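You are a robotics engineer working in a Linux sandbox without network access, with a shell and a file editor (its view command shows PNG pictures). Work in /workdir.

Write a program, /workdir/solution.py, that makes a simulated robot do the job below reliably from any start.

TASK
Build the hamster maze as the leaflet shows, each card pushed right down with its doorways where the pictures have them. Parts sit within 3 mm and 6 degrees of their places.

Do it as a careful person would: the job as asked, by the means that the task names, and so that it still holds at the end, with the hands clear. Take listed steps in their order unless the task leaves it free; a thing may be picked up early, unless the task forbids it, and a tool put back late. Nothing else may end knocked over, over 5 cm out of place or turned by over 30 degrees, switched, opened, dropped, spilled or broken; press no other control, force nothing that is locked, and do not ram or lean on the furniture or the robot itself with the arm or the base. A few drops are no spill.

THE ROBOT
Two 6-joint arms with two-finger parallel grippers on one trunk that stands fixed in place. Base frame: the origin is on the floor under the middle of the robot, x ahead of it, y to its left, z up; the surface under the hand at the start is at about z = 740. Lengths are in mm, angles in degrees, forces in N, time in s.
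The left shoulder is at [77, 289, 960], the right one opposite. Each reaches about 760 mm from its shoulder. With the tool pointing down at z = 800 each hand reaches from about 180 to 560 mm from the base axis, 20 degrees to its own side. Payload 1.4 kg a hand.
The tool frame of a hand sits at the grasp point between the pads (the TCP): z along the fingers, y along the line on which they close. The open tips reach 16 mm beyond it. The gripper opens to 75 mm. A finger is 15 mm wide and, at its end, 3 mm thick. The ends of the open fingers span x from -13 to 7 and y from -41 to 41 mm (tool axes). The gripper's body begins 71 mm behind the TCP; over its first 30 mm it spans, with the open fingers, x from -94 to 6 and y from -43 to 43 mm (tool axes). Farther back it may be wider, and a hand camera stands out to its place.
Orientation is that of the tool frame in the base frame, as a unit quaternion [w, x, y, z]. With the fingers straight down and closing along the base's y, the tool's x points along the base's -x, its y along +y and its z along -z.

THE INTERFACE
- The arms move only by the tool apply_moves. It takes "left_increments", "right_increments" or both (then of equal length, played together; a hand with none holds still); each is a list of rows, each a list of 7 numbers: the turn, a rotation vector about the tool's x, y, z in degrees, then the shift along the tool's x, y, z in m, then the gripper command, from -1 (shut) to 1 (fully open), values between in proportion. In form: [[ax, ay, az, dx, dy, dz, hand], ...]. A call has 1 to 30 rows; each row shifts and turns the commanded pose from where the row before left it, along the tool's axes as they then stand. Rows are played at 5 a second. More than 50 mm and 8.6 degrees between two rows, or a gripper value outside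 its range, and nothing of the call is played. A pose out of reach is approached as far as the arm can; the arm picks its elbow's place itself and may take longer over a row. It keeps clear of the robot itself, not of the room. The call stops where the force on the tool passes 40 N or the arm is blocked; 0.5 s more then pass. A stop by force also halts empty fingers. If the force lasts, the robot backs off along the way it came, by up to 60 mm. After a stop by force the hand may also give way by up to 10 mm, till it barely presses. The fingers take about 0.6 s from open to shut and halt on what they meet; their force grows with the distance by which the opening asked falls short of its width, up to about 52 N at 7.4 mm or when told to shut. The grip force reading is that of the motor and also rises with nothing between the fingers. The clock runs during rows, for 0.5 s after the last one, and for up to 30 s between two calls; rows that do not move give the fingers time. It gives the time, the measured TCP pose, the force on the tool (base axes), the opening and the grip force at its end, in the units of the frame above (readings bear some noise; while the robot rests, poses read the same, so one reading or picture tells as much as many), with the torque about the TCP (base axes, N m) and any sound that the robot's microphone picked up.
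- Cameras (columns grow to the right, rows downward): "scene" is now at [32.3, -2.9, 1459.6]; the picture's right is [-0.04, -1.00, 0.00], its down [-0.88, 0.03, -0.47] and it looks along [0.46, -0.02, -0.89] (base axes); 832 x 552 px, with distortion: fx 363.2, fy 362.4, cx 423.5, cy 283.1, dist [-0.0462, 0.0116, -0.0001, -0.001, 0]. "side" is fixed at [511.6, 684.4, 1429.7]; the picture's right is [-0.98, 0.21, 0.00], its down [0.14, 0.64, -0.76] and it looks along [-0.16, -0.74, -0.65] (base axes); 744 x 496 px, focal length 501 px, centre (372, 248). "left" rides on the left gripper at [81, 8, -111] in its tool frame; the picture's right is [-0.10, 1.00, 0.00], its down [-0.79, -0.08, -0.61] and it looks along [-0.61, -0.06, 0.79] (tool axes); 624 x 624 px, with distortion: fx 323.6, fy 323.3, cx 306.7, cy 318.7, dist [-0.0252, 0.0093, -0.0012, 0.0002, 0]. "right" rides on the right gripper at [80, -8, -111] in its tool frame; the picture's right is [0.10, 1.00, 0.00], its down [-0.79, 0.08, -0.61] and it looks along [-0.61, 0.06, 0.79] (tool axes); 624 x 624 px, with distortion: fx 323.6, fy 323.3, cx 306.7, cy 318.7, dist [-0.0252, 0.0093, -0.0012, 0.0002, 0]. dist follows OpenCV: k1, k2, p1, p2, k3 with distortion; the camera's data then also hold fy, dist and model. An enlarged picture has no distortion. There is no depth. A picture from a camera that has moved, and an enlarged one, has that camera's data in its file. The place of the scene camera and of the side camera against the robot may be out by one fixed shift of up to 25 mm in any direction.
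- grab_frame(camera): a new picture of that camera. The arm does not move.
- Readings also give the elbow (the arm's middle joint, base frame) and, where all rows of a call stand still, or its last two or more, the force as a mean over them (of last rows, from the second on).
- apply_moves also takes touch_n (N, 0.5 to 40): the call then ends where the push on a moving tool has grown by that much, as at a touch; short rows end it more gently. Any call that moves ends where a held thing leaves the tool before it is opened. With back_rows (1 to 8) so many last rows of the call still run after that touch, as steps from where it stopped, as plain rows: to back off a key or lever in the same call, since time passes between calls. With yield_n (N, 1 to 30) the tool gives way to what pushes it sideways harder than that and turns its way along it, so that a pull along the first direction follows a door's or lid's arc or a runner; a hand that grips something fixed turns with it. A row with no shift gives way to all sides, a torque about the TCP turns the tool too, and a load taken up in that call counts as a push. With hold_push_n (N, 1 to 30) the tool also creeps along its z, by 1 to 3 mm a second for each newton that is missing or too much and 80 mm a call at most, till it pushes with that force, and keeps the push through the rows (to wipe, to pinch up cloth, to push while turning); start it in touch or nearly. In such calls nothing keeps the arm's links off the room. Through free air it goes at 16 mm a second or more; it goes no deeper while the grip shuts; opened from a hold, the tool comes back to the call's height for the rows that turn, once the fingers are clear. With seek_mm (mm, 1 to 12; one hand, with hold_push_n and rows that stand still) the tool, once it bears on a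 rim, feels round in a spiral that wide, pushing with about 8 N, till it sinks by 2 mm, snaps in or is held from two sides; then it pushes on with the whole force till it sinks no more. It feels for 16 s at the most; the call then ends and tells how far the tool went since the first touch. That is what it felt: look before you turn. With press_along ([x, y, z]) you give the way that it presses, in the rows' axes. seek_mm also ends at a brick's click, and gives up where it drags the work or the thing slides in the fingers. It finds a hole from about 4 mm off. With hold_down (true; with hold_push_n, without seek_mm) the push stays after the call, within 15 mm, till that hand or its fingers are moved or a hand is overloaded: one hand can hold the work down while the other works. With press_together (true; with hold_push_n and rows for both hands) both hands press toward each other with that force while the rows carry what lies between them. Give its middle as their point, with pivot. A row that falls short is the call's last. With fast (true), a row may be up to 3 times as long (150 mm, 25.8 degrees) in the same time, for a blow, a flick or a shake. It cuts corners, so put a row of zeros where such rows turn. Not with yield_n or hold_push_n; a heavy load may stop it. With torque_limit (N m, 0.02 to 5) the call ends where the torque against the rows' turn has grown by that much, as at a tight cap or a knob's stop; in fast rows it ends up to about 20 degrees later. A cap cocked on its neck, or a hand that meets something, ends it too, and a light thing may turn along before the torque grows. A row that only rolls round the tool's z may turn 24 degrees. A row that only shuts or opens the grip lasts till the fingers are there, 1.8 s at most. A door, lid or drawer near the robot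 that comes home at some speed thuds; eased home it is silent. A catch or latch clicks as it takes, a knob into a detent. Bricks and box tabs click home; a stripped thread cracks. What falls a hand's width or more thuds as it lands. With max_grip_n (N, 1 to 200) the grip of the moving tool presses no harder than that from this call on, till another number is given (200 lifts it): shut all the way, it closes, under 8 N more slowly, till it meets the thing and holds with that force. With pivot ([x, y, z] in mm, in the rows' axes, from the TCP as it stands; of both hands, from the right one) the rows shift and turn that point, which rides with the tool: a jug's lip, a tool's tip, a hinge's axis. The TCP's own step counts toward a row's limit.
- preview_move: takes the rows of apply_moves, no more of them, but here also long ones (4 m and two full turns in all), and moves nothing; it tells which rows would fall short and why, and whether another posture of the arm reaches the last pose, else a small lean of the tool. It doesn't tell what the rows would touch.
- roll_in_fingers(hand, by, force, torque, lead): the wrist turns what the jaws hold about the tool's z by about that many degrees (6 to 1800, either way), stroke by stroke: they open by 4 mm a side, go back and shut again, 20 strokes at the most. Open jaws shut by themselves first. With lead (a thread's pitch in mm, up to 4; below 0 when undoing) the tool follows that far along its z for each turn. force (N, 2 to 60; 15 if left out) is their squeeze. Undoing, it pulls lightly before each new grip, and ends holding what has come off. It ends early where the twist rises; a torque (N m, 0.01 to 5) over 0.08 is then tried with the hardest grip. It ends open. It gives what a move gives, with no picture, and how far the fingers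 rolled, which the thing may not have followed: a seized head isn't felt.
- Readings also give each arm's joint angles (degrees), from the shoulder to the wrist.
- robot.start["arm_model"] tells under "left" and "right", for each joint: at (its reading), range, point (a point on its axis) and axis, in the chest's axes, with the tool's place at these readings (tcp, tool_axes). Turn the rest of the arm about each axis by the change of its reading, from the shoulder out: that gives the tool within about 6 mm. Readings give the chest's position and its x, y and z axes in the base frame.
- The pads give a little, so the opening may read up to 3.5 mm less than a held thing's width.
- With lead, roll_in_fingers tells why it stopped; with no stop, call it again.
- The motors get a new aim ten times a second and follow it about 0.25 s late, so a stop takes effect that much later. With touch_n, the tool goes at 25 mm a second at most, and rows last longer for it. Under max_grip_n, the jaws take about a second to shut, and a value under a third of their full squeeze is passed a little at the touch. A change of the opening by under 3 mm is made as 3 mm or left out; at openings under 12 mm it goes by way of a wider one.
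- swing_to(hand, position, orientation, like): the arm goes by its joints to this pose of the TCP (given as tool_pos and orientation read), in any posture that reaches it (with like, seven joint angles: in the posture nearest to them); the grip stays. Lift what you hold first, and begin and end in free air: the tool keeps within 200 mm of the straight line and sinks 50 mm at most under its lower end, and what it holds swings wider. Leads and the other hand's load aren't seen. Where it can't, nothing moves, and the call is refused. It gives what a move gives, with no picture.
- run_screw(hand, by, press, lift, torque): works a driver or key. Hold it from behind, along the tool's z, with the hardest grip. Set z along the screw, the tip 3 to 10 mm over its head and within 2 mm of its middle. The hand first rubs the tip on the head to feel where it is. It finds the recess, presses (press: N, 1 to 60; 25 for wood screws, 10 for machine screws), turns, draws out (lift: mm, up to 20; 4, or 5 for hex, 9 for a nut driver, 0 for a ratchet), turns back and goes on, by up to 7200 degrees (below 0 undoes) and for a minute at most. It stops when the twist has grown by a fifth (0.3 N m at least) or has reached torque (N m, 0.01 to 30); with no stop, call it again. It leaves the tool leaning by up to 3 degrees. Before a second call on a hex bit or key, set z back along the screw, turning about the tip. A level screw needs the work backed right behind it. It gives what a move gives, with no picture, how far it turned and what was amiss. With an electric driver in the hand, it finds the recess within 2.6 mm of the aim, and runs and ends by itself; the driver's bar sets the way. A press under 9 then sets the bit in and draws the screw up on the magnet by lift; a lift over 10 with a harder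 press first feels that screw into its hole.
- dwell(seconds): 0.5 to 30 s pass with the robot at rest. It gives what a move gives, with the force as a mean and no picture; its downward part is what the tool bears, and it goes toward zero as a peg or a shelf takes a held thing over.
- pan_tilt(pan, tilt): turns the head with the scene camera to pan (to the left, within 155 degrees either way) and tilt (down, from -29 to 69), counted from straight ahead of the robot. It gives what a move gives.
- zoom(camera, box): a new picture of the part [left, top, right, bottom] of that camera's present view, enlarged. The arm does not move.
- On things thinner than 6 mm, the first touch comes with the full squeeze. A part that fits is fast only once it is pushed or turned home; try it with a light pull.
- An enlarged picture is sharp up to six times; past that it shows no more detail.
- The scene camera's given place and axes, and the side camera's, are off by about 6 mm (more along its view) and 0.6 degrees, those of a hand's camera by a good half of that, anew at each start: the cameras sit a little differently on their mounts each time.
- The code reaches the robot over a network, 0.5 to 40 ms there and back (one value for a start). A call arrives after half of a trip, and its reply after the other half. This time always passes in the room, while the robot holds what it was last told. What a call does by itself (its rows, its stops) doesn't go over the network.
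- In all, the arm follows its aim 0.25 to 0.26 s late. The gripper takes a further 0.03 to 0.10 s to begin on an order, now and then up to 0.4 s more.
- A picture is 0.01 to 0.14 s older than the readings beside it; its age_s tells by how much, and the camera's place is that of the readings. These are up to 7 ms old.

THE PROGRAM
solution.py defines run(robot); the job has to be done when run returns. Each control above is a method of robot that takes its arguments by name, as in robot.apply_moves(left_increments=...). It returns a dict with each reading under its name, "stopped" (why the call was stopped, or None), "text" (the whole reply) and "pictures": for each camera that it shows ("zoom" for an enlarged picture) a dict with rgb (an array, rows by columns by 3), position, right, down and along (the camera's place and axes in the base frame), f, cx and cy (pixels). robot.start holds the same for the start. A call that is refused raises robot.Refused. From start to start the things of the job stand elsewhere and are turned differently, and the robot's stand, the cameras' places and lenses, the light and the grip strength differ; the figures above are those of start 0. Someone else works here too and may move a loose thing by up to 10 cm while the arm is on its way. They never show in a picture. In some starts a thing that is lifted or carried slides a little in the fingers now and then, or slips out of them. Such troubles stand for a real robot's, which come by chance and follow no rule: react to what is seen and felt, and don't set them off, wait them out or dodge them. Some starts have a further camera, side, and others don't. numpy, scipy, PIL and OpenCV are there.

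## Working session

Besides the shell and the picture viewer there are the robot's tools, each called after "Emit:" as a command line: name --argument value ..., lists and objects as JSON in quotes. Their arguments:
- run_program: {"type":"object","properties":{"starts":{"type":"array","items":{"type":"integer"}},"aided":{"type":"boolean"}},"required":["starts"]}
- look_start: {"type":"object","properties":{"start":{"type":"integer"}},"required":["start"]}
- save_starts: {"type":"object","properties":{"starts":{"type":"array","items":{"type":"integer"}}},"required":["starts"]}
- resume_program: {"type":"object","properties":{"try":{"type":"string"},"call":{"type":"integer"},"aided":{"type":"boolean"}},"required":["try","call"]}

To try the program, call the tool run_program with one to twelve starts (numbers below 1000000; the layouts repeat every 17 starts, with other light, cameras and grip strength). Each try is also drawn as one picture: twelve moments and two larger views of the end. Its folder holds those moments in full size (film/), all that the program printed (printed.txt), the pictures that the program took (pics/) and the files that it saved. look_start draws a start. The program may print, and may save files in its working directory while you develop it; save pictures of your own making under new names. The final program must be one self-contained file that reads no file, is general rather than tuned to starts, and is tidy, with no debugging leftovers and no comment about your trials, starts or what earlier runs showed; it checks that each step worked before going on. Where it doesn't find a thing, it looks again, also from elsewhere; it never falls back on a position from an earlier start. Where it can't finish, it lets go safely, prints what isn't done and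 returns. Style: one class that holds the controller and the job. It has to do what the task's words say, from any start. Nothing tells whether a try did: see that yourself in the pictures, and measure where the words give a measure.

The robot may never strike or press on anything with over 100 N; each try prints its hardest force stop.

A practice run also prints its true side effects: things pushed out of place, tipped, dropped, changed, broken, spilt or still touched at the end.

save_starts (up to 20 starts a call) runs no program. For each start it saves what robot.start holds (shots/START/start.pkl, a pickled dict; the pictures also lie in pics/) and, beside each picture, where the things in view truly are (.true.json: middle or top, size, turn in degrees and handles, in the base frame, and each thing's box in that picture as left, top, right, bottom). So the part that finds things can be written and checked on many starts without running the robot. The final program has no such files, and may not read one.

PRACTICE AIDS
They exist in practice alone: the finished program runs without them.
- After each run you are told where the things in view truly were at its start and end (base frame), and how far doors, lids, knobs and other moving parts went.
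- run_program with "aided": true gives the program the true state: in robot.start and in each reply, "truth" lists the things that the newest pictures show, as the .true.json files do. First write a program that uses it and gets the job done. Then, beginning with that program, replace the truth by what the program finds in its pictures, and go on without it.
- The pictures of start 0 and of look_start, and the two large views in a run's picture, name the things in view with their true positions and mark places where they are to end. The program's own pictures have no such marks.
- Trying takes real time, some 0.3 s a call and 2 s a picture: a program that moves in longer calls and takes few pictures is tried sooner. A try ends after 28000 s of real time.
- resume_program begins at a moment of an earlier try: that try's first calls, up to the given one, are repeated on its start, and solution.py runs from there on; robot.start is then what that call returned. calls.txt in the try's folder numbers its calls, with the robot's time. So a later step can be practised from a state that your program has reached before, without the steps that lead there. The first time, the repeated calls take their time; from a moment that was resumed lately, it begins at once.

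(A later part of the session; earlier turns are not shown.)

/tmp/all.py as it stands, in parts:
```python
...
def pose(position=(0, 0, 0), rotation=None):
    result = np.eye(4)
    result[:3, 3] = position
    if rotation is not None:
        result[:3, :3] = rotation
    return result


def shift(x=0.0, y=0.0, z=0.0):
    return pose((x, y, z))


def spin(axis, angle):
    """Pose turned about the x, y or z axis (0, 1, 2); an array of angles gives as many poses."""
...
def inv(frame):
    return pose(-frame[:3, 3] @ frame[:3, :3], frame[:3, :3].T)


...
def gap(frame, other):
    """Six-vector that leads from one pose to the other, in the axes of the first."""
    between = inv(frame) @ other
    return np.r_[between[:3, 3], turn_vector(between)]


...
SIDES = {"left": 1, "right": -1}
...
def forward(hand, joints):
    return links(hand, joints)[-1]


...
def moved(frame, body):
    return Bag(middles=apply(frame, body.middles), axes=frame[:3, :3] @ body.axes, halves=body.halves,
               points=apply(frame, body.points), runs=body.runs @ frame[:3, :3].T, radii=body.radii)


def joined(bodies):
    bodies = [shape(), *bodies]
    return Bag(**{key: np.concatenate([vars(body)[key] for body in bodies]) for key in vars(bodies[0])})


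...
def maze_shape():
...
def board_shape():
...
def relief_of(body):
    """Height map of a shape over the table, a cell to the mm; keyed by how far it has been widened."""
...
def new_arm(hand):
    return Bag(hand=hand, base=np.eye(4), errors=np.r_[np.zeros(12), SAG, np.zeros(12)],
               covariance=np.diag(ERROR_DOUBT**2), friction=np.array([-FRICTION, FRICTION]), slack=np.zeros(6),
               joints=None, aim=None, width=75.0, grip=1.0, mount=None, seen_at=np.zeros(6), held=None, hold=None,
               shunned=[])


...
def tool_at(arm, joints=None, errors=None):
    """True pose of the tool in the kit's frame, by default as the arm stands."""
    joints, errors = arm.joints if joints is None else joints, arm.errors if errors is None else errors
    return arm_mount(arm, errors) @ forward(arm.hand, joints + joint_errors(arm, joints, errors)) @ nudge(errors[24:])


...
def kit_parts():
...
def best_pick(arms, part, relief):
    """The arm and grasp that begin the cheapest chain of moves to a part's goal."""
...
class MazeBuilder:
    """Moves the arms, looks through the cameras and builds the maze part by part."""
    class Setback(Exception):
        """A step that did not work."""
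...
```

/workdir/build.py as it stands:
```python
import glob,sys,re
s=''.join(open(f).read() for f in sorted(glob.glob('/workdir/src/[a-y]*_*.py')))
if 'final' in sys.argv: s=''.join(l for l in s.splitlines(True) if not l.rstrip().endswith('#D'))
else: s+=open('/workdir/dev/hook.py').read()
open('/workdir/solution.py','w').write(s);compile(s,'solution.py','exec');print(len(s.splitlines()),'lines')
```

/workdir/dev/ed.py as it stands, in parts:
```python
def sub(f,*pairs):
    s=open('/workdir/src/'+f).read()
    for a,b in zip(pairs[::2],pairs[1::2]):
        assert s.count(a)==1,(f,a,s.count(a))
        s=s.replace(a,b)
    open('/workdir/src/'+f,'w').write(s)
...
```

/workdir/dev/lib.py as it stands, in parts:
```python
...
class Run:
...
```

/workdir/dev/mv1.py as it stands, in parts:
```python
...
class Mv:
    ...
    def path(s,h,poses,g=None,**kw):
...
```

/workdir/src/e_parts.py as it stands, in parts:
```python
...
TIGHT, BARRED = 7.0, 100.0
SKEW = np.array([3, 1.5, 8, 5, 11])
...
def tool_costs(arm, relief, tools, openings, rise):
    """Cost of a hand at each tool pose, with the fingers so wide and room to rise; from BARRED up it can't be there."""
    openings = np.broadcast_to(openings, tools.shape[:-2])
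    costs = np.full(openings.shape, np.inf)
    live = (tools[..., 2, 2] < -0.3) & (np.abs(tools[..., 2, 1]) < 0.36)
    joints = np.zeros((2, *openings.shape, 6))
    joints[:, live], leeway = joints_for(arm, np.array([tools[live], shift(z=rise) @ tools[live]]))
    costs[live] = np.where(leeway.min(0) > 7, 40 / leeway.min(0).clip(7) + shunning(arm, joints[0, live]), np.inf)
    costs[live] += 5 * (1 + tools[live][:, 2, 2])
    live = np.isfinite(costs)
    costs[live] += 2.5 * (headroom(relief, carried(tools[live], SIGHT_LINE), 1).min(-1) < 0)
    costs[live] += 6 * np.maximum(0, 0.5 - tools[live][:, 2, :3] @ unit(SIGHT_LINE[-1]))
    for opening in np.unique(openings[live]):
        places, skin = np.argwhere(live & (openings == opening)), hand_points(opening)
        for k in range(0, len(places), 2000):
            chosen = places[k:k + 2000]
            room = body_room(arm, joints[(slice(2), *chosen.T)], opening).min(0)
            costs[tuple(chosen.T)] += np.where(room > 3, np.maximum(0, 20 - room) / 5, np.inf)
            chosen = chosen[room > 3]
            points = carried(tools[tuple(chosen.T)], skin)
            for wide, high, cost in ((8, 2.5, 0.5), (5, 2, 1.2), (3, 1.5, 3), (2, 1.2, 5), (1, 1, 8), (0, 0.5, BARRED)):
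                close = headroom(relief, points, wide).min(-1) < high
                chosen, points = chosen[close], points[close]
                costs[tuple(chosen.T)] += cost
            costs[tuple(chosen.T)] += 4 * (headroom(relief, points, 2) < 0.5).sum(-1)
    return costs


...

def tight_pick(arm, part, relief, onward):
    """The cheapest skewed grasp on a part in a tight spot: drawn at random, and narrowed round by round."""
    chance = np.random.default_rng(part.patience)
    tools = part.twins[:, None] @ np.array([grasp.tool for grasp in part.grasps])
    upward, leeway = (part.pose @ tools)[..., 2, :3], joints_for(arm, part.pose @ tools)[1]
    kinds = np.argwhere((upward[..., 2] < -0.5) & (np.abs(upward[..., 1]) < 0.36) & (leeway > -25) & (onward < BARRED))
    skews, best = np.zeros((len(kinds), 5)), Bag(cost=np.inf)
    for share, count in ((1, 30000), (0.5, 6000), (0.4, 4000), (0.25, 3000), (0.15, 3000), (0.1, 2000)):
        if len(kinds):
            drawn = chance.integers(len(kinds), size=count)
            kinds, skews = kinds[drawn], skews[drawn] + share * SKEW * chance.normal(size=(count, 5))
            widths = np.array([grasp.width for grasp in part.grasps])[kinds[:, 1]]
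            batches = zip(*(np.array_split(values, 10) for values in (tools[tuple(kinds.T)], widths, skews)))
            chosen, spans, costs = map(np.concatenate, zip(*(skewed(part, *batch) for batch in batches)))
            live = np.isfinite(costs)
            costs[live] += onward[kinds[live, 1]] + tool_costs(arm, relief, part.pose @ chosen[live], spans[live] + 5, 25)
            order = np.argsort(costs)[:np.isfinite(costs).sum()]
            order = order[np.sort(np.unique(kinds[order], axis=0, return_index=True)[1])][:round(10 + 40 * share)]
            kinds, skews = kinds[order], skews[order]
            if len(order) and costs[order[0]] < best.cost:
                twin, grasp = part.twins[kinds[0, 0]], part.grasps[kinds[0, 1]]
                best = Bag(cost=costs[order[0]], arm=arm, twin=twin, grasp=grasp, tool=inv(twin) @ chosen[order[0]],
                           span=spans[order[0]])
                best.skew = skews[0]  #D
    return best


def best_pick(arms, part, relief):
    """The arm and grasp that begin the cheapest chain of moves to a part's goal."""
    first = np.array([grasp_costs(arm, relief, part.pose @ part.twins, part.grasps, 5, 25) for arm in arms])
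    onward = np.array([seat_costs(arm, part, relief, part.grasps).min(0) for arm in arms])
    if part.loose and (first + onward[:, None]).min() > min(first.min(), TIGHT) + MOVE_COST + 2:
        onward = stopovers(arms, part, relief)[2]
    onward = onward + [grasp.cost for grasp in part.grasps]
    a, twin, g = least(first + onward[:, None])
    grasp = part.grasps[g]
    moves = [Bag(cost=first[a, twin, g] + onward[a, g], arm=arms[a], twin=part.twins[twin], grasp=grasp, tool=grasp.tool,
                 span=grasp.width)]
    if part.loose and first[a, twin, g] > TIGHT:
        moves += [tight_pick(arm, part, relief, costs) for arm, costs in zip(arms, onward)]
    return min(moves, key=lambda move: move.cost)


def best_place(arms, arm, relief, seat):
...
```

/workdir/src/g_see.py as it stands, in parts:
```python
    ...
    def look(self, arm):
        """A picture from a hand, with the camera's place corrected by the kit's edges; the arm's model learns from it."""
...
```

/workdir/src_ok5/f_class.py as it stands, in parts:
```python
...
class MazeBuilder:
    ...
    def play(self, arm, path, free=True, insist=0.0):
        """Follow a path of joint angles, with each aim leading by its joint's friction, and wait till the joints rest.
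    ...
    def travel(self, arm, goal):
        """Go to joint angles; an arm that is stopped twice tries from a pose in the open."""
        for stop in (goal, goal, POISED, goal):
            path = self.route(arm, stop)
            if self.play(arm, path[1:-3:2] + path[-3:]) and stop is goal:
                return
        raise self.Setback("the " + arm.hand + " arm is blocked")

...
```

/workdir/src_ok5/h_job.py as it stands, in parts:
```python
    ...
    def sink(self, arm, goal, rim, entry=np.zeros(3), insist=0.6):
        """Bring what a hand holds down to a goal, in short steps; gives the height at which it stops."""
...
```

View /tmp/a.png

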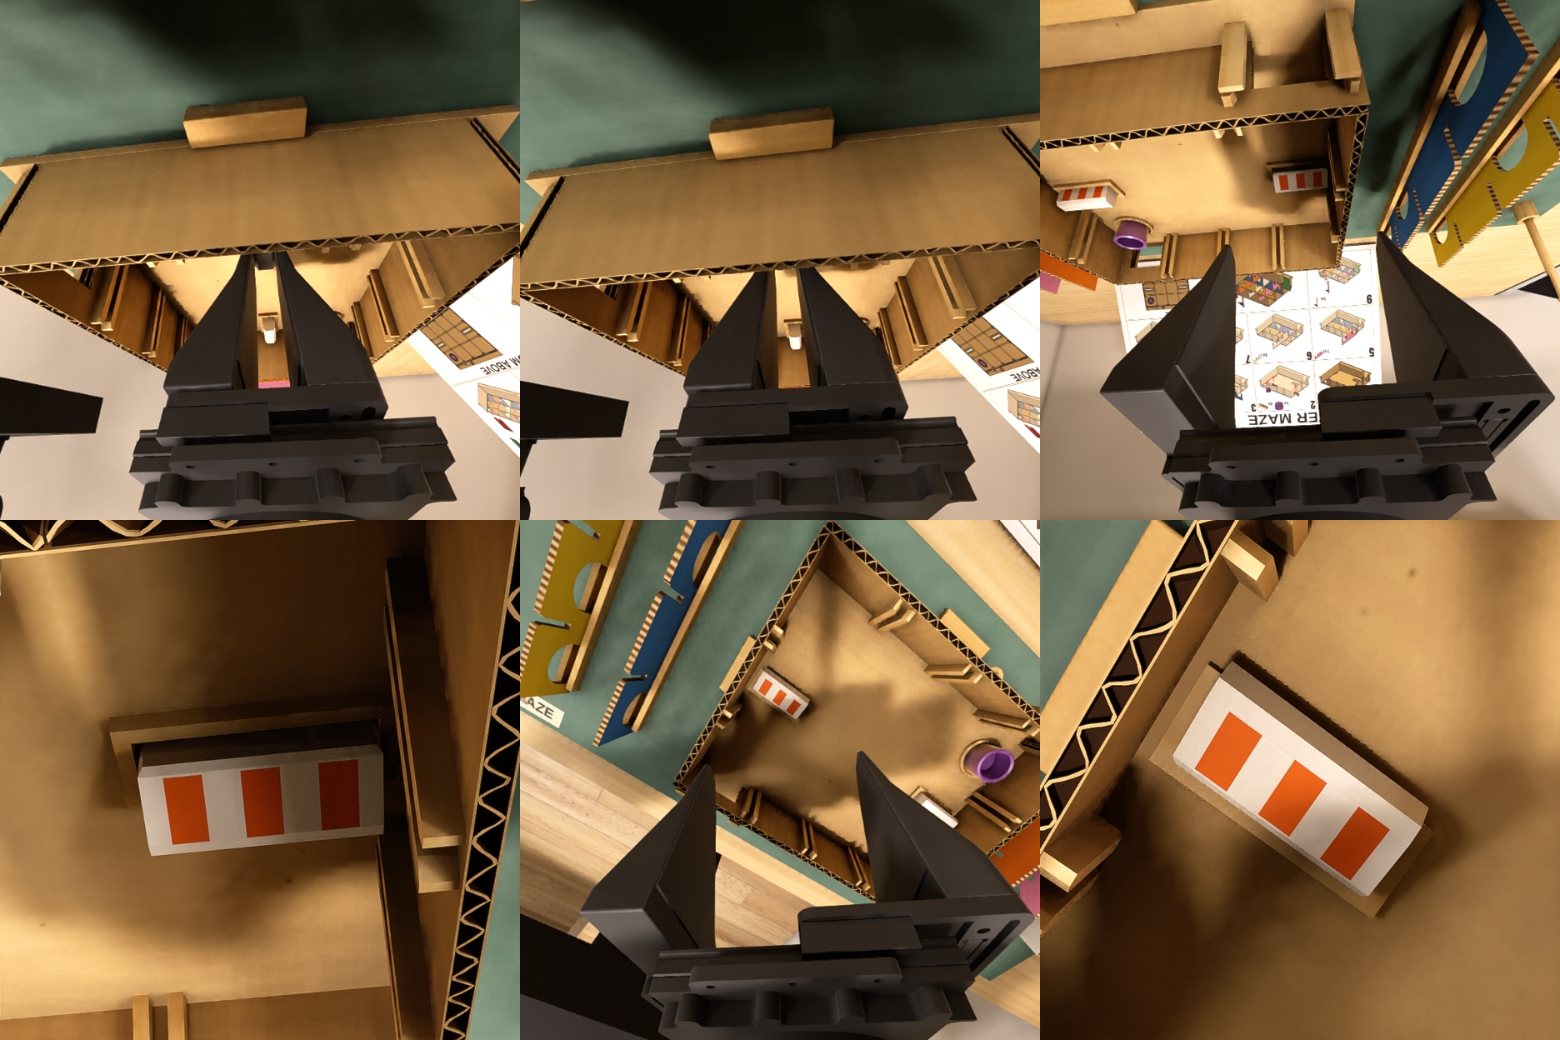

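```bash
cd /workdir && sed -n '292,310p' runs/058_start604/calls.txt; cat dev/hook.py | cut -c1-220; cat > solution.py <<'EOF'
import numpy as np, cv2
def run(robot):
    s=robot.start
    print({k:s[k] for k in ('left_tool_pos','left_orientation','left_gripper_width','left_force','left_joint angles')})
    r=robot.zoom(camera='scene',box=[330,170,470,263])
    for t in r.get('truth',[]):
        if 'hurdle' in str(t): print(t)
EOF
```

```text
292 540.1 s grab_frame
293 541.2 s apply_moves
294 542.2 s dwell
295 543.1 s apply_moves
296 544.1 s dwell
297 545.4 s apply_moves
298 546.5 s dwell
299 547.8 s apply_moves
300 548.8 s dwell
301 549.5 s swing_to
302 550.5 s dwell
303 551.9 s apply_moves
304 554.5 s apply_moves
305 555.5 s dwell
306 562.5 s apply_moves
307 563.5 s dwell
308 565.1 s apply_moves
309 565.1 s grab_frame
310 565.3 s zoom

import pickle,time,traceback,os
np.set_printoptions(precision=2,suppress=True,linewidth=220)
_TC={};MazeBuilder.STEPS=range(9);MazeBuilder.PRESS=False;_TR={};_NEW=[];_F=open('log.txt','w');_K=[];_T=[];_t0=time.time()
def _log(self,*a): print('%4d'%getattr(self,'_n',0),*[round(float(x),2) if isinstance(x,(float,np.floating)) else x for x in a],flush=True,file=_F)
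def _keep(self,arm,view):
    _K.append(dict(n=self._n,pic=self._p,hand=arm.hand,camera=view.camera,tool=view.tool,width=arm.width,held=arm.held and self.parts.index(arm.held) if False else next((i for i,p in enumerate(self.parts) if p is arm.hel
    for name,c,t in _NEW:
        if any(a.held and a.held.name.split()[0 if 'hurdle' not in a.held.name else 1] in name and size(c-(tool_at(a)@a.hold)[:3,3])<90 for a in self.arms): continue
        old=[o for o in _TR.setdefault(name,[]) if np.abs(o[0]-c).max()<1.5 and abs(o[1][0]-t['yaw'])<2 and abs(o[1][1]-t['tilt'])<2]
        if not old:
            if len(_TR[name])>('hurdle' in name): self.log('   TRUE',name,c,'yaw',t['yaw'],'tilt',t['tilt'],'foot',t['foot_top_z'][0]-757)
            _TR[name]=_TR[name][-2 if 'hurdle' in name else 99:]+[(c,(t['yaw'],t['tilt']))]
def _truth(self,arm,tool):
    for name,c,t in _NEW:
        if arm.held.name.split()[0 if 'hurdle' not in arm.held.name else 1] in name:
            P=tool@arm.hold;m=apply(P,arm.held.middle if arm.held.loose else [18,0,57.5] if arm.held.name=='flag' else arm.held.shape.middles[0])
            if size(c-m)<40: self.log('   TRUE held minus est',c-m,'tilt',t['tilt'],'est',np.degrees(np.arccos(P[2,2].clip(-1,1))))
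def _keep_side(self,view,part,frame): _K.append(dict(_K[-1],n=self._n,pic=self._p,camera=view.camera,side=True,screen=vars(view.screen),frame=frame,part=[i for i,p in enumerate(self.parts) if p is part][0]))
MazeBuilder.truth=_truth;MazeBuilder.keep_side=_keep_side
def _trace(self,arm,path,start,free,reply):
    _T.append(dict(n=self._n,hand=arm.hand,start=start,goal=path[-1],steps=len(path),end=arm.joints,aim=arm.aim,free=free,friction=arm.friction.copy(),F=reply[arm.hand+'_force']))
MazeBuilder.MAXSET=3;MazeBuilder.MAXT=1500;_S=[]
def _setback(self):
    _S.append(1)
    if len(_S)>=self.MAXSET: raise RuntimeError('too many setbacks')
MazeBuilder.setback=_setback;MazeBuilder.log=_log;MazeBuilder.keep=_keep;MazeBuilder.trace=_trace
class _Spy:
    def __init__(s,robot): s.r=robot;s.start=robot.start;s.Refused=robot.Refused;MazeBuilder._n=0;MazeBuilder._p=0
    def __getattr__(s,name):
        def call(**kw):
            if time.time()-_t0>MazeBuilder.MAXT: raise RuntimeError('too long')
            t=time.time();r=getattr(s.r,name)(**kw);_TC[name]=_TC.get(name,0)+time.time()-t;MazeBuilder._n+=1
            if r['pictures']: MazeBuilder._p+=1
            if r['pictures'] and 'truth' in r:
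                o=np.array([t for t in s.start['truth'] if 'blue' in t['name']][0]['centre'])-[15,190,0];_NEW[:]=[(t['name'],np.array(t['centre'])-[o[0],o[1],757],t) for t in r['truth'] if 'yaw' in t]
            snd=[l for l in r['text'].split('\n') if 'sound' in l or 'microphone' in l or 'left the' in l]
            if r.get('stopped'): print('STOPPED',MazeBuilder._n,r['stopped'],file=_F)
            if snd: print('SOUND',MazeBuilder._n,snd,file=_F)
            return r
        return call
_run=run
def run(robot):
    try: _run(_Spy(robot))
    except (RuntimeError,MazeBuilder.Setback) as e: print('ABORT',e)
    except Exception: print(traceback.format_exc()[-700:])
    finally: pickle.dump((_K,_T),open('log.pkl','wb'));print('real',round(time.time()-_t0),'cpu',round(time.process_time()),{k:round(v) for k,v in _TC.items()});print('\n'*0)
```

Emit:
resume_program --try "runs/058_start604" --call 300 --aided true

```text
start 604: the program ran to its end; ended at 549 s after 1 calls; force stops 0; side effects: maze hurdle1 is still touched; picture: runs/059_start604/film.png
truly, at the start (base frame, mm): striped hurdle middle [461.0, 237.0, 766.0], turned 175.0 degrees; striped hurdle middle [646.0, 127.0, 766.0], turned 180.0 degrees; purple treat cup middle [495.0, 374.0, 751.0], turned 180.0 degrees; blue maze card middle [538.0, 150.0, 785.0], turned 0.0 degrees; yellow maze card middle [538.0, 212.0, 785.0], turned 0.0 degrees; pink maze card middle [558.0, -272.0, 785.0], turned 0.0 degrees; white maze card middle [558.0, -324.0, 785.0], turned 0.0 degrees; orange maze card middle [558.0, -220.0, 785.0], turned 0.0 degrees; green start gate middle [598.0, -385.0, 795.0], turned -90.0 degrees; red goal gate middle [523.0, -385.0, 795.0], turned -90.0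 degrees; black maze flag middle [623.0, 287.0, 814.0], turned -90.0 degrees
truly, at the end (base frame, mm): striped hurdle middle [523.0, -134.0, 772.0], turned 90.0 degrees; striped hurdle middle [521.0, 54.0, 775.0], turned 90.0 degrees; purple treat cup middle [585.0, -133.0, 774.0], turned -163.0 degrees; blue maze card middle [538.0, 150.0, 785.0], turned 0.0 degrees; yellow maze card middle [538.0, 212.0, 785.0], turned 0.0 degrees; pink maze card middle [558.0, -272.0, 785.0], turned 0.0 degrees; white maze card middle [558.0, -324.0, 785.0], turned 0.0 degrees; orange maze card middle [558.0, -220.0, 785.0], turned 0.0 degrees; green start gate middle [598.0, -385.0, 795.0], turned -90.0 degrees; red goal gate middle [523.0, -385.0, 795.0], turned -90.0 degrees; black maze flag middle [623.0, 287.0, 814.0], turned -90.0 degrees; maze base middle [523.0, -40.0, 788.0], turned -90.0 degrees; hamster maze kit board middle [523.0, -40.0, 758.0], turned -90.0 degrees; hamster maze leaflet middle [814.0, -53.0, 873.0], turned -91.0 degrees
{'left_tool_pos': [520.1, 44.4, 794.3], 'left_orientation': [0.138, 0.678, 0.712, -0.123], 'left_gripper_width': 11.2, 'left_force': [-0.9, 0.2, 8.1], 'left_joint angles': [27.3, 61.5, 0.0, 53.3, 53.5, 72.0, -58.0]}
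{'name': 'striped hurdle', 'centre': [523.0, -134.0, 772.0], 'size': [44.0, 12.0, 18.0], 'yaw': 90.0, 'tilt': 0, 'foot_top_z': [763.0, 781.0]}
{'name': 'striped hurdle', 'centre': [521.0, 54.0, 775.0], 'size': [44.0, 12.0, 18.0], 'yaw': 90.0, 'tilt': 3, 'foot_top_z': [766.0, 785.0]}
```

Emit:
resume_program --try "runs/058_start604" --call 303 --aided true

```text
start 604: the program ran to its end; ended at 552 s after 1 calls; force stops 0; side effects: none; picture: runs/060_start604/film.png
truly, at the start (base frame, mm): striped hurdle middle [461.0, 237.0, 766.0], turned 175.0 degrees; striped hurdle middle [646.0, 127.0, 766.0], turned 180.0 degrees; purple treat cup middle [495.0, 374.0, 751.0], turned 180.0 degrees; blue maze card middle [538.0, 150.0, 785.0], turned 0.0 degrees; yellow maze card middle [538.0, 212.0, 785.0], turned 0.0 degrees; pink maze card middle [558.0, -272.0, 785.0], turned 0.0 degrees; white maze card middle [558.0, -324.0, 785.0], turned 0.0 degrees; orange maze card middle [558.0, -220.0, 785.0], turned 0.0 degrees; green start gate middle [598.0, -385.0, 795.0], turned -90.0 degrees; red goal gate middle [523.0, -385.0, 795.0], turned -90.0 degrees; black maze flag middle [623.0, 287.0, 814.0], turned -90.0 degrees
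truly, at the end (base frame, mm): striped hurdle middle [523.0, -134.0, 772.0], turned 90.0 degrees; striped hurdle middle [526.0, 53.0, 772.0], turned 90.0 degrees; purple treat cup middle [585.0, -133.0, 774.0], turned -163.0 degrees; blue maze card middle [538.0, 150.0, 785.0], turned 0.0 degrees; yellow maze card middle [538.0, 212.0, 785.0], turned 0.0 degrees; pink maze card middle [558.0, -272.0, 785.0], turned 0.0 degrees; white maze card middle [558.0, -324.0, 785.0], turned 0.0 degrees; orange maze card middle [558.0, -220.0, 785.0], turned 0.0 degrees; green start gate middle [598.0, -385.0, 795.0], turned -90.0 degrees; red goal gate middle [523.0, -385.0, 795.0], turned -90.0 degrees; black maze flag middle [623.0, 287.0, 814.0], turned -90.0 degrees; maze base middle [523.0, -40.0, 788.0], turned -90.0 degrees; hamster maze kit board middle [523.0, -40.0, 758.0], turned -90.0 degrees; hamster maze leaflet middle [814.0, -53.0, 873.0], turned -91.0 degrees
{'left_tool_pos': [519.3, 42.7, 796.5], 'left_orientation': [0.139, 0.678, 0.711, -0.125], 'left_gripper_width': 33.2, 'left_force': [0.3, 0.2, -0.6], 'left_joint angles': [27.5, 61.3, 0.0, 53.3, 53.7, 71.8, -57.9]}
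{'name': 'striped hurdle', 'centre': [523.0, -134.0, 772.0], 'size': [44.0, 12.0, 18.0], 'yaw': 90.0, 'tilt': 0, 'foot_top_z': [763.0, 781.0]}
{'name': 'striped hurdle', 'centre': [526.0, 53.0, 772.0], 'size': [44.0, 12.0, 18.0], 'yaw': 90.0, 'tilt': 66, 'foot_top_z': [762.0, 781.0]}
```

```bash
cd /workdir && cat > dev/t101.py <<'EOF'
exec(open('/workdir/dev/lib.py').read())
R=Run('604') if False else Run('runs/058_start604')
for t in R.T:
    if 290<=t['n']<=308: print(t['n'],t['steps'],'start',t['start'],'goal',t['goal'],'end',t['end'],'aim-end',t['aim']-t['end'],'F',t['F'],forward('left',t['end'])[:3,3])
k=[k for k in R.K if k['n']==292][0];print(k.keys());print(k['tool'],k['hold'] if 'hold' in k else '')
EOF
python3 dev/t101.py
```

```text
dict_keys(['n', 'pic', 'hand', 'camera', 'tool', 'width', 'held', 'hold', 'poses', 'joints', 'errors', 'mount'])
[[ 0.01  1.   -0.    0.85]
 [ 0.94 -0.01 -0.34 88.5 ]
 [-0.34  0.   -0.94 37.55]
 [ 0.    0.    0.    1.  ]] [[-0.94 -0.   -0.34 12.31]
 [ 0.    1.   -0.    0.06]
 [ 0.34 -0.   -0.94 22.5 ]
 [ 0.    0.    0.    1.  ]]
```

```bash
cd /workdir && cp -r src src_ok6 && cp final_candidate_4.py solution.py && grep -n "def skewed" -A18 src/e_parts.py | cut -c1-170 | tail -5; grep -n "def insert" -A20 src/h_job.py | cut -c1-170; grep -n "def pick" -A12 src/h_job.py | cut -c1-170; cat dev/ed.py dev/first.py dev/ledge.py; for d in runs/05[78]_start*; do awk '$2=="PICK"{p=$3" "$4} $2=="hover"{s=""} $2=="down"{gsub(/[\[\]]/," ");s=s" "$5} $2=="IN" && p~/hurdle|cup/{printf "%s |", s}' $d/log.txt; echo; done
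```

```text
171-    costs = 4 * np.maximum(0, 4.5 - bite)**2 + np.abs(skews[:, 2]) * (0.1 + widths / 90) + np.abs(skews[:, 4]) / 5
172-    return tools, np.ceil(high - low), np.where((bite > 2) & (np.abs(skews) < 2.5 * SKEW).all(1), costs, np.inf)
173-
174-
175-def standing(part, rotation, spot):
117:    def insert(self, arm, goal, rim):
118-        """Put the part in a hand into a seat and let go of it; tells whether it went in."""
119-        part = arm.held
120-        self.approach(arm, goal @ inv(arm.hold), max(45, rim + 20))
121-        self.watch(arm, closely=True)
122-        for aside in ((0, 0), (0, 0), (0, 0), (1, 0), (-1, 0), (0, 0.5), (0, -0.5)):
123-            aim = goal @ shift(*part.slack * aside)
124-            self.line_up(arm, pose(part.entry) @ aim, rim, part.slack, part.feet)
125-            down = self.sink(arm, aim, rim, part.entry) < 1
126-            if down or misses(part.feet, self.watch(arm, closely=True), goal)[:, 2].max() < part.footing * rim - 1:
127-                self.log("IN", part.name, down)  #D
128-                self.release(arm, goal)
129-                return True
130-            self.log("CAUGHT", misses(part.feet, tool_at(arm) @ arm.hold, goal)[[0, 3]].ravel())  #D
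131-            self.stroke(arm, shift(z=rim + 12) @ goal @ inv(arm.hold), 4, free=False)
132-        return False
133-
134-    def put_back(self, arm):
135-        """Free a hand of a part that will not go in, to take it anew."""
136-        part = arm.held
137-        if part.loose:
14:    def pick(self, part):
15-        """Take a part up; gives the arm that holds it."""
16-        if not part.known:
17-            self.find(part)
18-        move = best_pick(self.arms, part, relief_of(self.giving_way(part)))
19-        if move.cost >= BARRED:
20-            raise self.Setback("no hand can bring the " + part.name + " to its place")
21-        arm, grasp, width = move.arm, move.tool, move.grasp.width
22-        part.pose = part.pose @ move.twin
23-        gape = widest_gape(relief_of(self.scenery(part)), part.pose @ grasp, move.span, 5)
24-        self.log("PICK", part.name, arm.hand, round(move.cost, 1), "width", width, "span", move.span, "gape", gape, getattr(move, "skew", ""), (part.pose @ grasp)[:3, 
25-        self.set_grip(arm, move.span + gape)
26-        self.approach(arm, part.pose @ grasp, 45)
def sub(f,*pairs):
    s=open('/workdir/src/'+f).read()
    for a,b in zip(pairs[::2],pairs[1::2]):
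        assert s.count(a)==1,(f,a,s.count(a))
        s=s.replace(a,b)
    open('/workdir/src/'+f,'w').write(s)
def cut(f,a,b,new):
    s=open('/workdir/src/'+f).read();i=s.index(a);j=s.index(b,i) if b else len(s);open('/workdir/src/'+f,'w').write(s[:i]+new+s[j:])
MazeBuilder.MAXT=6000;MazeBuilder.MAXSET=6;MazeBuilder.STEPS=[0]
MazeBuilder.MAXT=6000;MazeBuilder.MAXSET=5;MazeBuilder.STEPS=[6,7]
_tries={}
_lu,_sk=MazeBuilder.line_up,MazeBuilder.sink
def _bias(arm):
    if not arm.held: return np.eye(4)
    return shift(2.2 if 'red' in arm.held.name else -2.2) if _tries.get(arm.held.name,0)<1 else np.eye(4)
def _line(self,arm,goal,*a): return _lu(self,arm,goal@_bias(arm),*a)
def _sink(self,arm,goal,*a,**k):
    r=_sk(self,arm,goal@_bias(arm),*a,**k)
    if arm.held: _tries[arm.held.name]=_tries.get(arm.held.name,0)+1
    return r
MazeBuilder.line_up,MazeBuilder.sink=_line,_sink
 5.93 1.21 0.62 0.61 | 2.12 0.08 | 2.31 0.03 |
 1.99 1.67 -0.82 | 2.01 -0.7 | 4.96 -0.26 |
 1.17 0.33 | 1.52 0.17 | 1.17 -0.01 |
 4.54 3.72 0.4 | 4.09 0.76 0.46 | 1.94 -0.82 |
 8.84 3.46 1.92 -0.06 | 3.12 1.89 -0.76 | 2.95 1.55 -1.09 |
 2.91 1.86 -0.56 | 1.5 -0.51 | 3.65 2.33 -0.35 |
 6.19 2.41 2.16 -0.24 | 7.36 1.55 -0.55 | 1.83 -1.19 |
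 5.03 1.76 -0.16 | 2.34 0. | 3.91 -0.04 |
 2.81 0.16 | 2.08 2.04 -0.89 | 0.68 -0.94 | 2.01 -1.16 |
 2.49 2.02 -0.04 | 4.16 2.02 -0.02 | 1.46 -1. |
 2.28 -0.06 | 1.44 -0.54 | 6.64 0.71 -1.85 |
 1.7 -0.77 | 2.87 1.11 -0.52 | 3.85 1.87 0.9 0.59 |
 1.88 -0.84 | 4.81 2.01 -0.73 | 0.51 -0.51 |
 6.01 1.22 -0.59 | 8.47 4.8 -0.43 | 3.66 1.53 -1.14 |
 2.03 0.28 | 1.97 0.14 | 2.99 1.82 0.84 |
 5.44 0.74 -0.05 | 4.23 0.49 | 2.28 0.43 |
```

```bash
cd /workdir && cat > /tmp/e.py <<'EOF'
exec(open('dev/ed.py').read())
sub('h_job.py',
'''        """Put the part in a hand into a seat and let go of it; tells whether it went in."""
''','''        """Put the part in a hand into a seat and let go of it; tells whether it went in.

        A loose part's rim is no higher than the joints give under a push, so a picture has to bear the readings out.
        """
''',
'''            down = self.sink(arm, aim, rim, part.entry) < 1
''','''            down = self.sink(arm, aim, rim, part.entry) < 1
            if down and part.loose:
                down = (self.look(arm).tool @ arm.hold)[2, 3] - goal[2, 3] < rim / 2
                self.log("depth", gap(goal, self.last_tool @ arm.hold), down)  #D
''',
'''        if move.cost >= BARRED:
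            raise self.Setback("no hand can bring''','''        if move.cost >= BARRED:
            part.known = not part.loose
            raise self.Setback("no hand can bring''')
sub('e_parts.py',
'''np.where((bite > 2) & (np.abs(skews) < 2.5 * SKEW).all(1), costs, np.inf)''','''np.where(bite > 2, costs, np.inf)''',
'''def tight_pick(arm, part, relief, onward):
    """The cheapest skewed grasp on a part in a tight spot: drawn at random, and narrowed round by round."""
''','''def tight_pick(arm, part, relief, onward, rolled):
    """The cheapest skewed grasp on a part in a tight spot: drawn at random, and narrowed round by round.

    With rolled, it is sought across faces that slope too much for a hand to lie square to them.
    """
''',
'''    kinds = np.argwhere((upward[..., 2] < -0.5) & (np.abs(upward[..., 1]) < 0.36) & (leeway > -25) & (onward < BARRED))
    skews, best = np.zeros((len(kinds), 5)), Bag(cost=np.inf)
''','''    slopes = np.degrees(np.arctan2(upward[..., 1], -upward[..., 2]))
    levelling = rolled * (slopes - slopes.clip(-15, 15))[..., None] * np.eye(5)[2]
    kinds = np.argwhere((upward[..., 2] < -0.5) & ((np.abs(upward[..., 1]) > 0.36) == rolled) & (np.abs(upward[..., 1]) < 0.75)
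                        & (leeway > -25) & (onward < BARRED))
    skews, best = levelling[tuple(kinds.T)], Bag(cost=np.inf)
''',
'''            live = np.isfinite(costs)
            costs[live] += onward[kinds''','''            costs[(np.abs(skews - levelling[tuple(kinds.T)]) > 2.5 * SKEW).any(1)] = np.inf
            live = np.isfinite(costs)
            costs[live] += onward[kinds''',
'''    if part.loose and first[a, twin, g] > TIGHT:
        moves += [tight_pick(arm, part, relief, costs) for arm, costs in zip(arms, onward)]
''','''    if part.loose and first[a, twin, g] > TIGHT:
        moves += [tight_pick(arm, part, relief, costs, False) for arm, costs in zip(arms, onward)]
    if part.loose and min(move.cost for move in moves) >= BARRED:
        moves += [tight_pick(arm, part, relief, costs, True) for arm, costs in zip(arms, onward)]
''')
EOF
python3 /tmp/e.py; grep -n "def look(self" -A18 src/g_see.py | cut -c1-200; grep -n "def tight_pick" -A36 src/e_parts.py | cut -c1-150 | grep -n "#D"; cat dev/mk.py; grep -n "STEPS" src/*.py | cut -c1-220
```

```text
92:    def look(self, arm):
93-        """A picture from a hand, with the camera's place corrected by the kit's edges; the arm's model learns from it."""
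94-        covariance = foresee(arm)
95-        tool, view = tool_at(arm), self.picture(arm.hand)
96-        view.camera = tool @ arm.mount
97-        view.screen = joined([moved(tool, hand_shape(arm.width)), self.robot_shape(arm), self.loads()])
98-        fit = fit_kit(view, self.landmarks(), tool, covariance)
99-        found = inv(fit.pose) @ tool
100-        self.log("look", arm.hand, round(fit.share, 2), int(fit.count), gap(tool, found), fit.doubt[[0, 1, 2, 5]])  #D
101-        if fit.share > 0.58 and fit.count > 80 or fit.share > 0.72 and fit.count > 45:
102-            learn(arm, found, np.repeat([0.1 + 2 * fit.doubt[:3].max(), 0.03 + 2 * fit.doubt[3:].max()], 3))
103-            view.camera = found @ arm.mount
104-        view.tool = view.camera @ inv(arm.mount)
105-        self.keep(arm, view)  #D
106-        return view
107-
108-    def look_at(self, arm, part):
109-        """A hand's picture of a part, with all else as its screen."""
110-        view = self.look(arm)
31:238-                best.skew = skews[0]  #D
import sys,subprocess
subprocess.run(['python3','/workdir/build.py'])
s=open('/workdir/solution.py').read()+''.join(open(f).read() for f in sys.argv[1:])
open('/workdir/solution.py','w').write(s);compile(s,'s','exec')
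src/h_job.py:303:            steps = [steps[k] for k in self.STEPS]  #D
```

```bash
cd /workdir && sed -i 's/self.last_tool @ arm.hold/_K[-1]["tool"] @ arm.hold/' src/h_job.py && cat > dev/t102.py <<'EOF'
exec(open('/workdir/dev/lib.py').read())
MazeBuilder.log=lambda s,*a:None
R=Run('runs/058_start604')
arms=[new_arm(h) for h in SIDES]
for arm in arms:
    k=[k for k in R.K if k['hand']==arm.hand][-1];arm.errors=k['errors'];arm.joints=k['joints'];arm.mount=k['mount']
    arm.base=k['tool']@inv(tool_at(arm)) ; 
    print(arm.base[:3,3])
parts=kit_parts();parts[0].pose=parts[0].goal;parts[1].pose=parts[1].goal;p=parts[2]
rel=relief_of(joined([maze_shape(),board_shape()]+[moved(q.pose,q.shape) for q in parts if q is not p]))
for roll in (20,30,45,55,66,-30,-45,-66):
    p.pose=shift(2.5*np.sign(roll),93,15.5)@spin(2,90)@spin(0,roll)@shift(z=-9)
    t=time.time();m=best_pick(arms,p,rel)
    T=p.pose@m.twin@m.tool
    print(roll,round(m.cost,1),m.arm.hand,m.grasp.width,m.span,getattr(m,'skew',''),T[:3,1],T[:3,2],round(time.time()-t,1))
EOF
python3 dev/t102.py
```

```text
[-531.4    32.17 -765.96]
[-531.47   33.78 -766.47]
20 28.0 left 12 15.0 [ -6.87   1.07 -18.86  12.24   7.88] [ 1.    0.09 -0.03] [ 0.01 -0.43 -0.9 ] 16.2
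30 35.7 right 12 19.0 [  3.32   0.29 -18.73  -7.74 -27.17] [ 0.99  0.12 -0.  ] [-0.08  0.63 -0.77] 25.0
45 56.7 right 18 28.0 [-0.65  0.75 35.57  9.3   4.42] [0.96 0.23 0.18] [ 0.03  0.54 -0.84] 26.8
55 48.1 left 18 30.0 [ 0.35  0.8  24.51  7.6  21.65] [ 0.92 -0.37  0.12] [ 0.18  0.13 -0.97] 27.9
66 35.2 left 18 19.0 [ 5.63 -3.53  6.34  5.93 -0.26] [0.95 0.   0.3 ] [ 0.3   0.1  -0.95] 26.4
-30 11.5 left 12 14.0 [-4.   -1.04  9.76  8.08 -0.22] [ 0.93 -0.05  0.35] [ 0.34 -0.2  -0.92] 29.5
-45 19.3 left 12 16.0 [ -3.16   1.9   26.72   8.53 -13.4 ] [0.95 0.08 0.3 ] [ 0.31 -0.16 -0.94] 26.8
-66 46.7 right 18 23.0 [  3.25   0.27 -12.82  -0.84 -18.59] [ 0.99  0.11 -0.05] [-0.1   0.62 -0.78] 23.2
```

```bash
cd /workdir && cat > dev/res604.py <<'EOF'
MazeBuilder.MAXT=6000;MazeBuilder.MAXSET=6;MazeBuilder.STEPS=[0]
_run2=run
_prep=MazeBuilder.prepare
def _prepare(self):
    for p in self.parts[:2]: p.pose=p.goal;p.done=p.known=True
    _prep(self)
MazeBuilder.prepare=_prepare
class _R:
    def __init__(s,r):
        s.r=r;s.Refused=r.Refused;a=r.grab_frame(camera='left');b=r.grab_frame(camera='right')
        s.start=dict(r.start);s.start['pictures']={'left':a['pictures']['left'],'right':b['pictures']['right']}
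    def __getattr__(s,n): return getattr(s.r,n)
def run(robot): _run2(_R(robot))
EOF
python3 dev/mk.py dev/res604.py
```

```text
2118 lines
```

Emit:
resume_program --try "runs/058_start604" --call 308

```text
start 604: the program ran to its end; ended at 916 s after 128 calls; force stops 0; side effects: none; picture: runs/061_start604/film.png
truly, at the start (base frame, mm): striped hurdle middle [461.0, 237.0, 766.0], turned 175.0 degrees; striped hurdle middle [646.0, 127.0, 766.0], turned 180.0 degrees; purple treat cup middle [495.0, 374.0, 751.0], turned 180.0 degrees; blue maze card middle [538.0, 150.0, 785.0], turned 0.0 degrees; yellow maze card middle [538.0, 212.0, 785.0], turned 0.0 degrees; pink maze card middle [558.0, -272.0, 785.0], turned 0.0 degrees; white maze card middle [558.0, -324.0, 785.0], turned 0.0 degrees; orange maze card middle [558.0, -220.0, 785.0], turned 0.0 degrees; green start gate middle [598.0, -385.0, 795.0], turned -90.0 degrees; red goal gate middle [523.0, -385.0, 795.0], turned -90.0 degrees; black maze flag middle [623.0, 287.0, 814.0], turned -90.0 degrees
truly, at the end (base frame, mm): striped hurdle middle [523.0, -134.0, 772.0], turned 90.0 degrees; striped hurdle middle [526.0, 53.0, 772.0], turned 90.0 degrees; purple treat cup middle [585.0, -133.0, 774.0], turned -163.0 degrees; blue maze card middle [538.0, 150.0, 785.0], turned 0.0 degrees; yellow maze card middle [538.0, 212.0, 785.0], turned 0.0 degrees; pink maze card middle [558.0, -272.0, 785.0], turned 0.0 degrees; white maze card middle [558.0, -324.0, 785.0], turned 0.0 degrees; orange maze card middle [558.0, -220.0, 785.0], turned 0.0 degrees; green start gate middle [598.0, -385.0, 795.0], turned -90.0 degrees; red goal gate middle [523.0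, -385.0, 795.0], turned -90.0 degrees; black maze flag middle [623.0, 287.0, 814.0], turned -90.0 degrees; maze base middle [523.0, -40.0, 788.0], turned -90.0 degrees; hamster maze kit board middle [523.0, -40.0, 758.0], turned -90.0 degrees; hamster maze leaflet middle [814.0, -53.0, 873.0], turned -91.0 degrees
Trying anew, as the left arm is blocked
Trying anew, as the left arm is blocked
Trying anew, as the right arm is blocked
Trying anew, as the left arm is blocked
Trying anew, as the left arm is blocked
Trying anew, as the left arm is blocked
ABORT too many setbacks
real 324 cpu 49 {'apply_moves': 208, 'dwell': 30, 'grab_frame': 13, 'pan_tilt': 2, 'zoom': 7}
```

```bash
cd /workdir && ./L 604 | cut -c1-260 | head -70
```

```text
 4 mount left 0.97 [5.01 2.49 -7.71 -0.25 -0.21 -0.16]
 8 mount right 0.97 [-0.53 -2.1 0.62 0.24 0.35 0.1]
 11 kit 0.76 [531.4 -39.5 766.28] [0.44 0.04 -0.54]
 11 leaflet 0.84 [196.43 -10.38 -16.98] -0.5
 12 look left 0.82 655 [-11.65 1.74 -3.06 0.91 1.69 2.69] [0.4 0.35 0.64 0.04]
 13 look right 0.8 638 [-6.89 2.26 -11.79 -0.36 -3.26 1.11] [0.46 0.45 0.62 0.06]
 13 route 1 0.0 28
 15 route 1 0.0 26
 20 overview 0.76 [-0.15 -0.02 0.13 -0.05 0.08 -0.02]
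 21 sighting left hurdle [-260 360 9] 0.75 [-244.35 381.77 -8.]
 21 sighting left hurdle [-234 362 9] 0.75 [-234.79 366.64 -8.67]
 21 sighting left hurdle [12 102 9] 0.98 [0.88 93.46 12.]
 21 route 1 0.0 49
 25 look left 0.86 684 [-13.29 10.68 -2.71 -0.76 -0.53 0.77] [0.1 0.11 0.11 0.03]
 26 examine left hurdle [0.88 93.46 12.] 0.68 100 0.53 [3.49 93.02 12.] [-1. -0. -0.] [(0.77, 90), (0.7, 50), (0.68, 90), (0.61, 136)]
 26 study [0.77 0.7 0.68 0.61]
 26 route 1 0.0 65
 29 route 1 0.0 2
 31 route 1 0.0 85
 34 route 1 0.0 89
 37 SETBACK the left arm is blocked
 37 route 1 0.0 64
 42 look left 0.8 1206 [1.28 -0.42 0.9 0.06 -0.02 0.16] [0.07 0.07 0.07 0.02]
 43 examine left hurdle [3.49 93.02 12.] 0.79 98 0.59 [2.21 92.86 15.7] [-0.63 -0. -0.78] [(0.78, 141), (0.75, 89), (0.74, 91), (0.71, 90)]
 43 study [0.78 0.75 0.74 0.71]
 43 route 1 0.0 57
 45 route 1 0.0 4
 47 route 1 0.0 86
 50 route 1 0.0 91
 53 SETBACK the left arm is blocked
 53 route 1 0.0 54
 57 look left 0.83 1245 [0.41 -0.05 0. 0.01 -0.03 0.18] [0.08 0.07 0.07 0.02]
 58 examine left hurdle [2.21 92.86 15.7] 0.84 118 0.59 [2.89 93.3 15.31] [-0.61 -0. -0.8] [(0.84, 143), (0.77, 51), (0.71, 90), (0.6, 86)]
 58 study [0.84 0.77 0.71 0.6]
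 58 route 1 0.0 48
 60 route 1 0.0 61
 63 route 1 0.0 2
 65 route 1 0.0 75
 68 route 1 0.0 74
 71 SETBACK the right arm is blocked
 73 route 1 0.0 66
 76 route 1 0.0 49
 78 route 1 0.0 2
 80 route 1 0.0 57
 82 route 1 0.0 60
 85 SETBACK the left arm is blocked
 85 route 1 0.0 47
 87 route 1 0.0 52
 91 look right 0.78 626 [4.04 -2.86 2.96 0.44 0.03 -0.8] [0.08 0.13 0.09 0.03]
 92 examine left hurdle [2.89 93.3 15.31] 0.77 121 0.46 [4.02 93.92 13.93] [0.91 0.01 0.42] [(0.74, 65), (0.65, 111), (0.48, 90), (0.29, 54)]
 92 study [0.74 0.65 0.48 0.29]
 92 route 1 0.0 51
 94 route 1 0.0 86
 97 route 1 0.0 2
 99 route 1 0.0 93
 102 route 1 0.0 96
 105 SETBACK the left arm is blocked
 105 route 1 0.0 83
 108 route 1 0.0 51
 112 look right 0.78 1129 [-0.48 0.17 -0.25 0.03 -0.04 0.] [0.06 0.09 0.07 0.02]
 113 examine left hurdle [4.02 93.92 13.93] 0.77 106 0.48 [2.29 92.52 14.99] [0.91 0. 0.41] [(0.74, 66), (0.65, 110), (0.53, 53), (0.49, 127)]
 113 study [0.74 0.65 0.53 0.49]
 113 route 1 0.0 51
 115 route 1 0.0 59
 118 route 1 0.0 2
 120 route 1 0.0 69
 123 route 1 0.0 72
 126 SETBACK the left arm is blocked
```

```bash
cd /workdir && cat > /tmp/e.py <<'EOF'
exec(open('dev/ed.py').read())
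sub('f_class.py',
'''            if self.play(arm, path[1:-3:2] + path[-3:]) and stop is goal:
                return
''','''            if not self.play(arm, path[1:-3:2] + path[-3:]):
                self.play(arm, [arm.joints], free=False)
            elif stop is goal:
                return
''',
'''"""Go to joint angles; an arm that is stopped twice tries from a pose in the open."""''',
'''"""Go to joint angles; an arm that is stopped eases off, and after two stops tries from a pose in the open."""''')
EOF
python3 /tmp/e.py && python3 dev/mk.py dev/res604.py
```

```text
2120 lines
```

Emit:
resume_program --try "runs/058_start604" --call 308

```text
start 604: the program ran to its end; ended at 1041 s after 271 calls; force stops 0; side effects: none; picture: runs/062_start604/film.png
truly, at the start (base frame, mm): striped hurdle middle [461.0, 237.0, 766.0], turned 175.0 degrees; striped hurdle middle [646.0, 127.0, 766.0], turned 180.0 degrees; purple treat cup middle [495.0, 374.0, 751.0], turned 180.0 degrees; blue maze card middle [538.0, 150.0, 785.0], turned 0.0 degrees; yellow maze card middle [538.0, 212.0, 785.0], turned 0.0 degrees; pink maze card middle [558.0, -272.0, 785.0], turned 0.0 degrees; white maze card middle [558.0, -324.0, 785.0], turned 0.0 degrees; orange maze card middle [558.0, -220.0, 785.0], turned 0.0 degrees; green start gate middle [598.0, -385.0, 795.0], turned -90.0 degrees; red goal gate middle [523.0, -385.0, 795.0], turned -90.0 degrees; black maze flag middle [623.0, 287.0, 814.0], turned -90.0 degrees
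truly, at the end (base frame, mm): striped hurdle middle [523.0, -134.0, 772.0], turned 90.0 degrees; striped hurdle middle [521.0, 53.0, 772.0], turned -90.0 degrees; purple treat cup middle [585.0, -133.0, 774.0], turned -163.0 degrees; blue maze card middle [538.0, 150.0, 785.0], turned 0.0 degrees; yellow maze card middle [538.0, 212.0, 785.0], turned 0.0 degrees; pink maze card middle [558.0, -272.0, 785.0], turned 0.0 degrees; white maze card middle [558.0, -324.0, 785.0], turned 0.0 degrees; orange maze card middle [558.0, -220.0, 785.0], turned 0.0 degrees; green start gate middle [598.0, -385.0, 795.0], turned -90.0 degrees; red goal gate middle [523.0, -385.0, 795.0], turned -90.0 degrees; black maze flag middle [623.0, 287.0, 814.0], turned -90.0 degrees
Trying anew, as the left hurdle has slipped out of the fingers
Not in place: blue card, yellow card, pink card, white card, orange card, green gate, red gate, flag
real 550 cpu 144 {'apply_moves': 249, 'dwell': 69, 'grab_frame': 36, 'pan_tilt': 6, 'zoom': 23, 'swing_to': 23}
```

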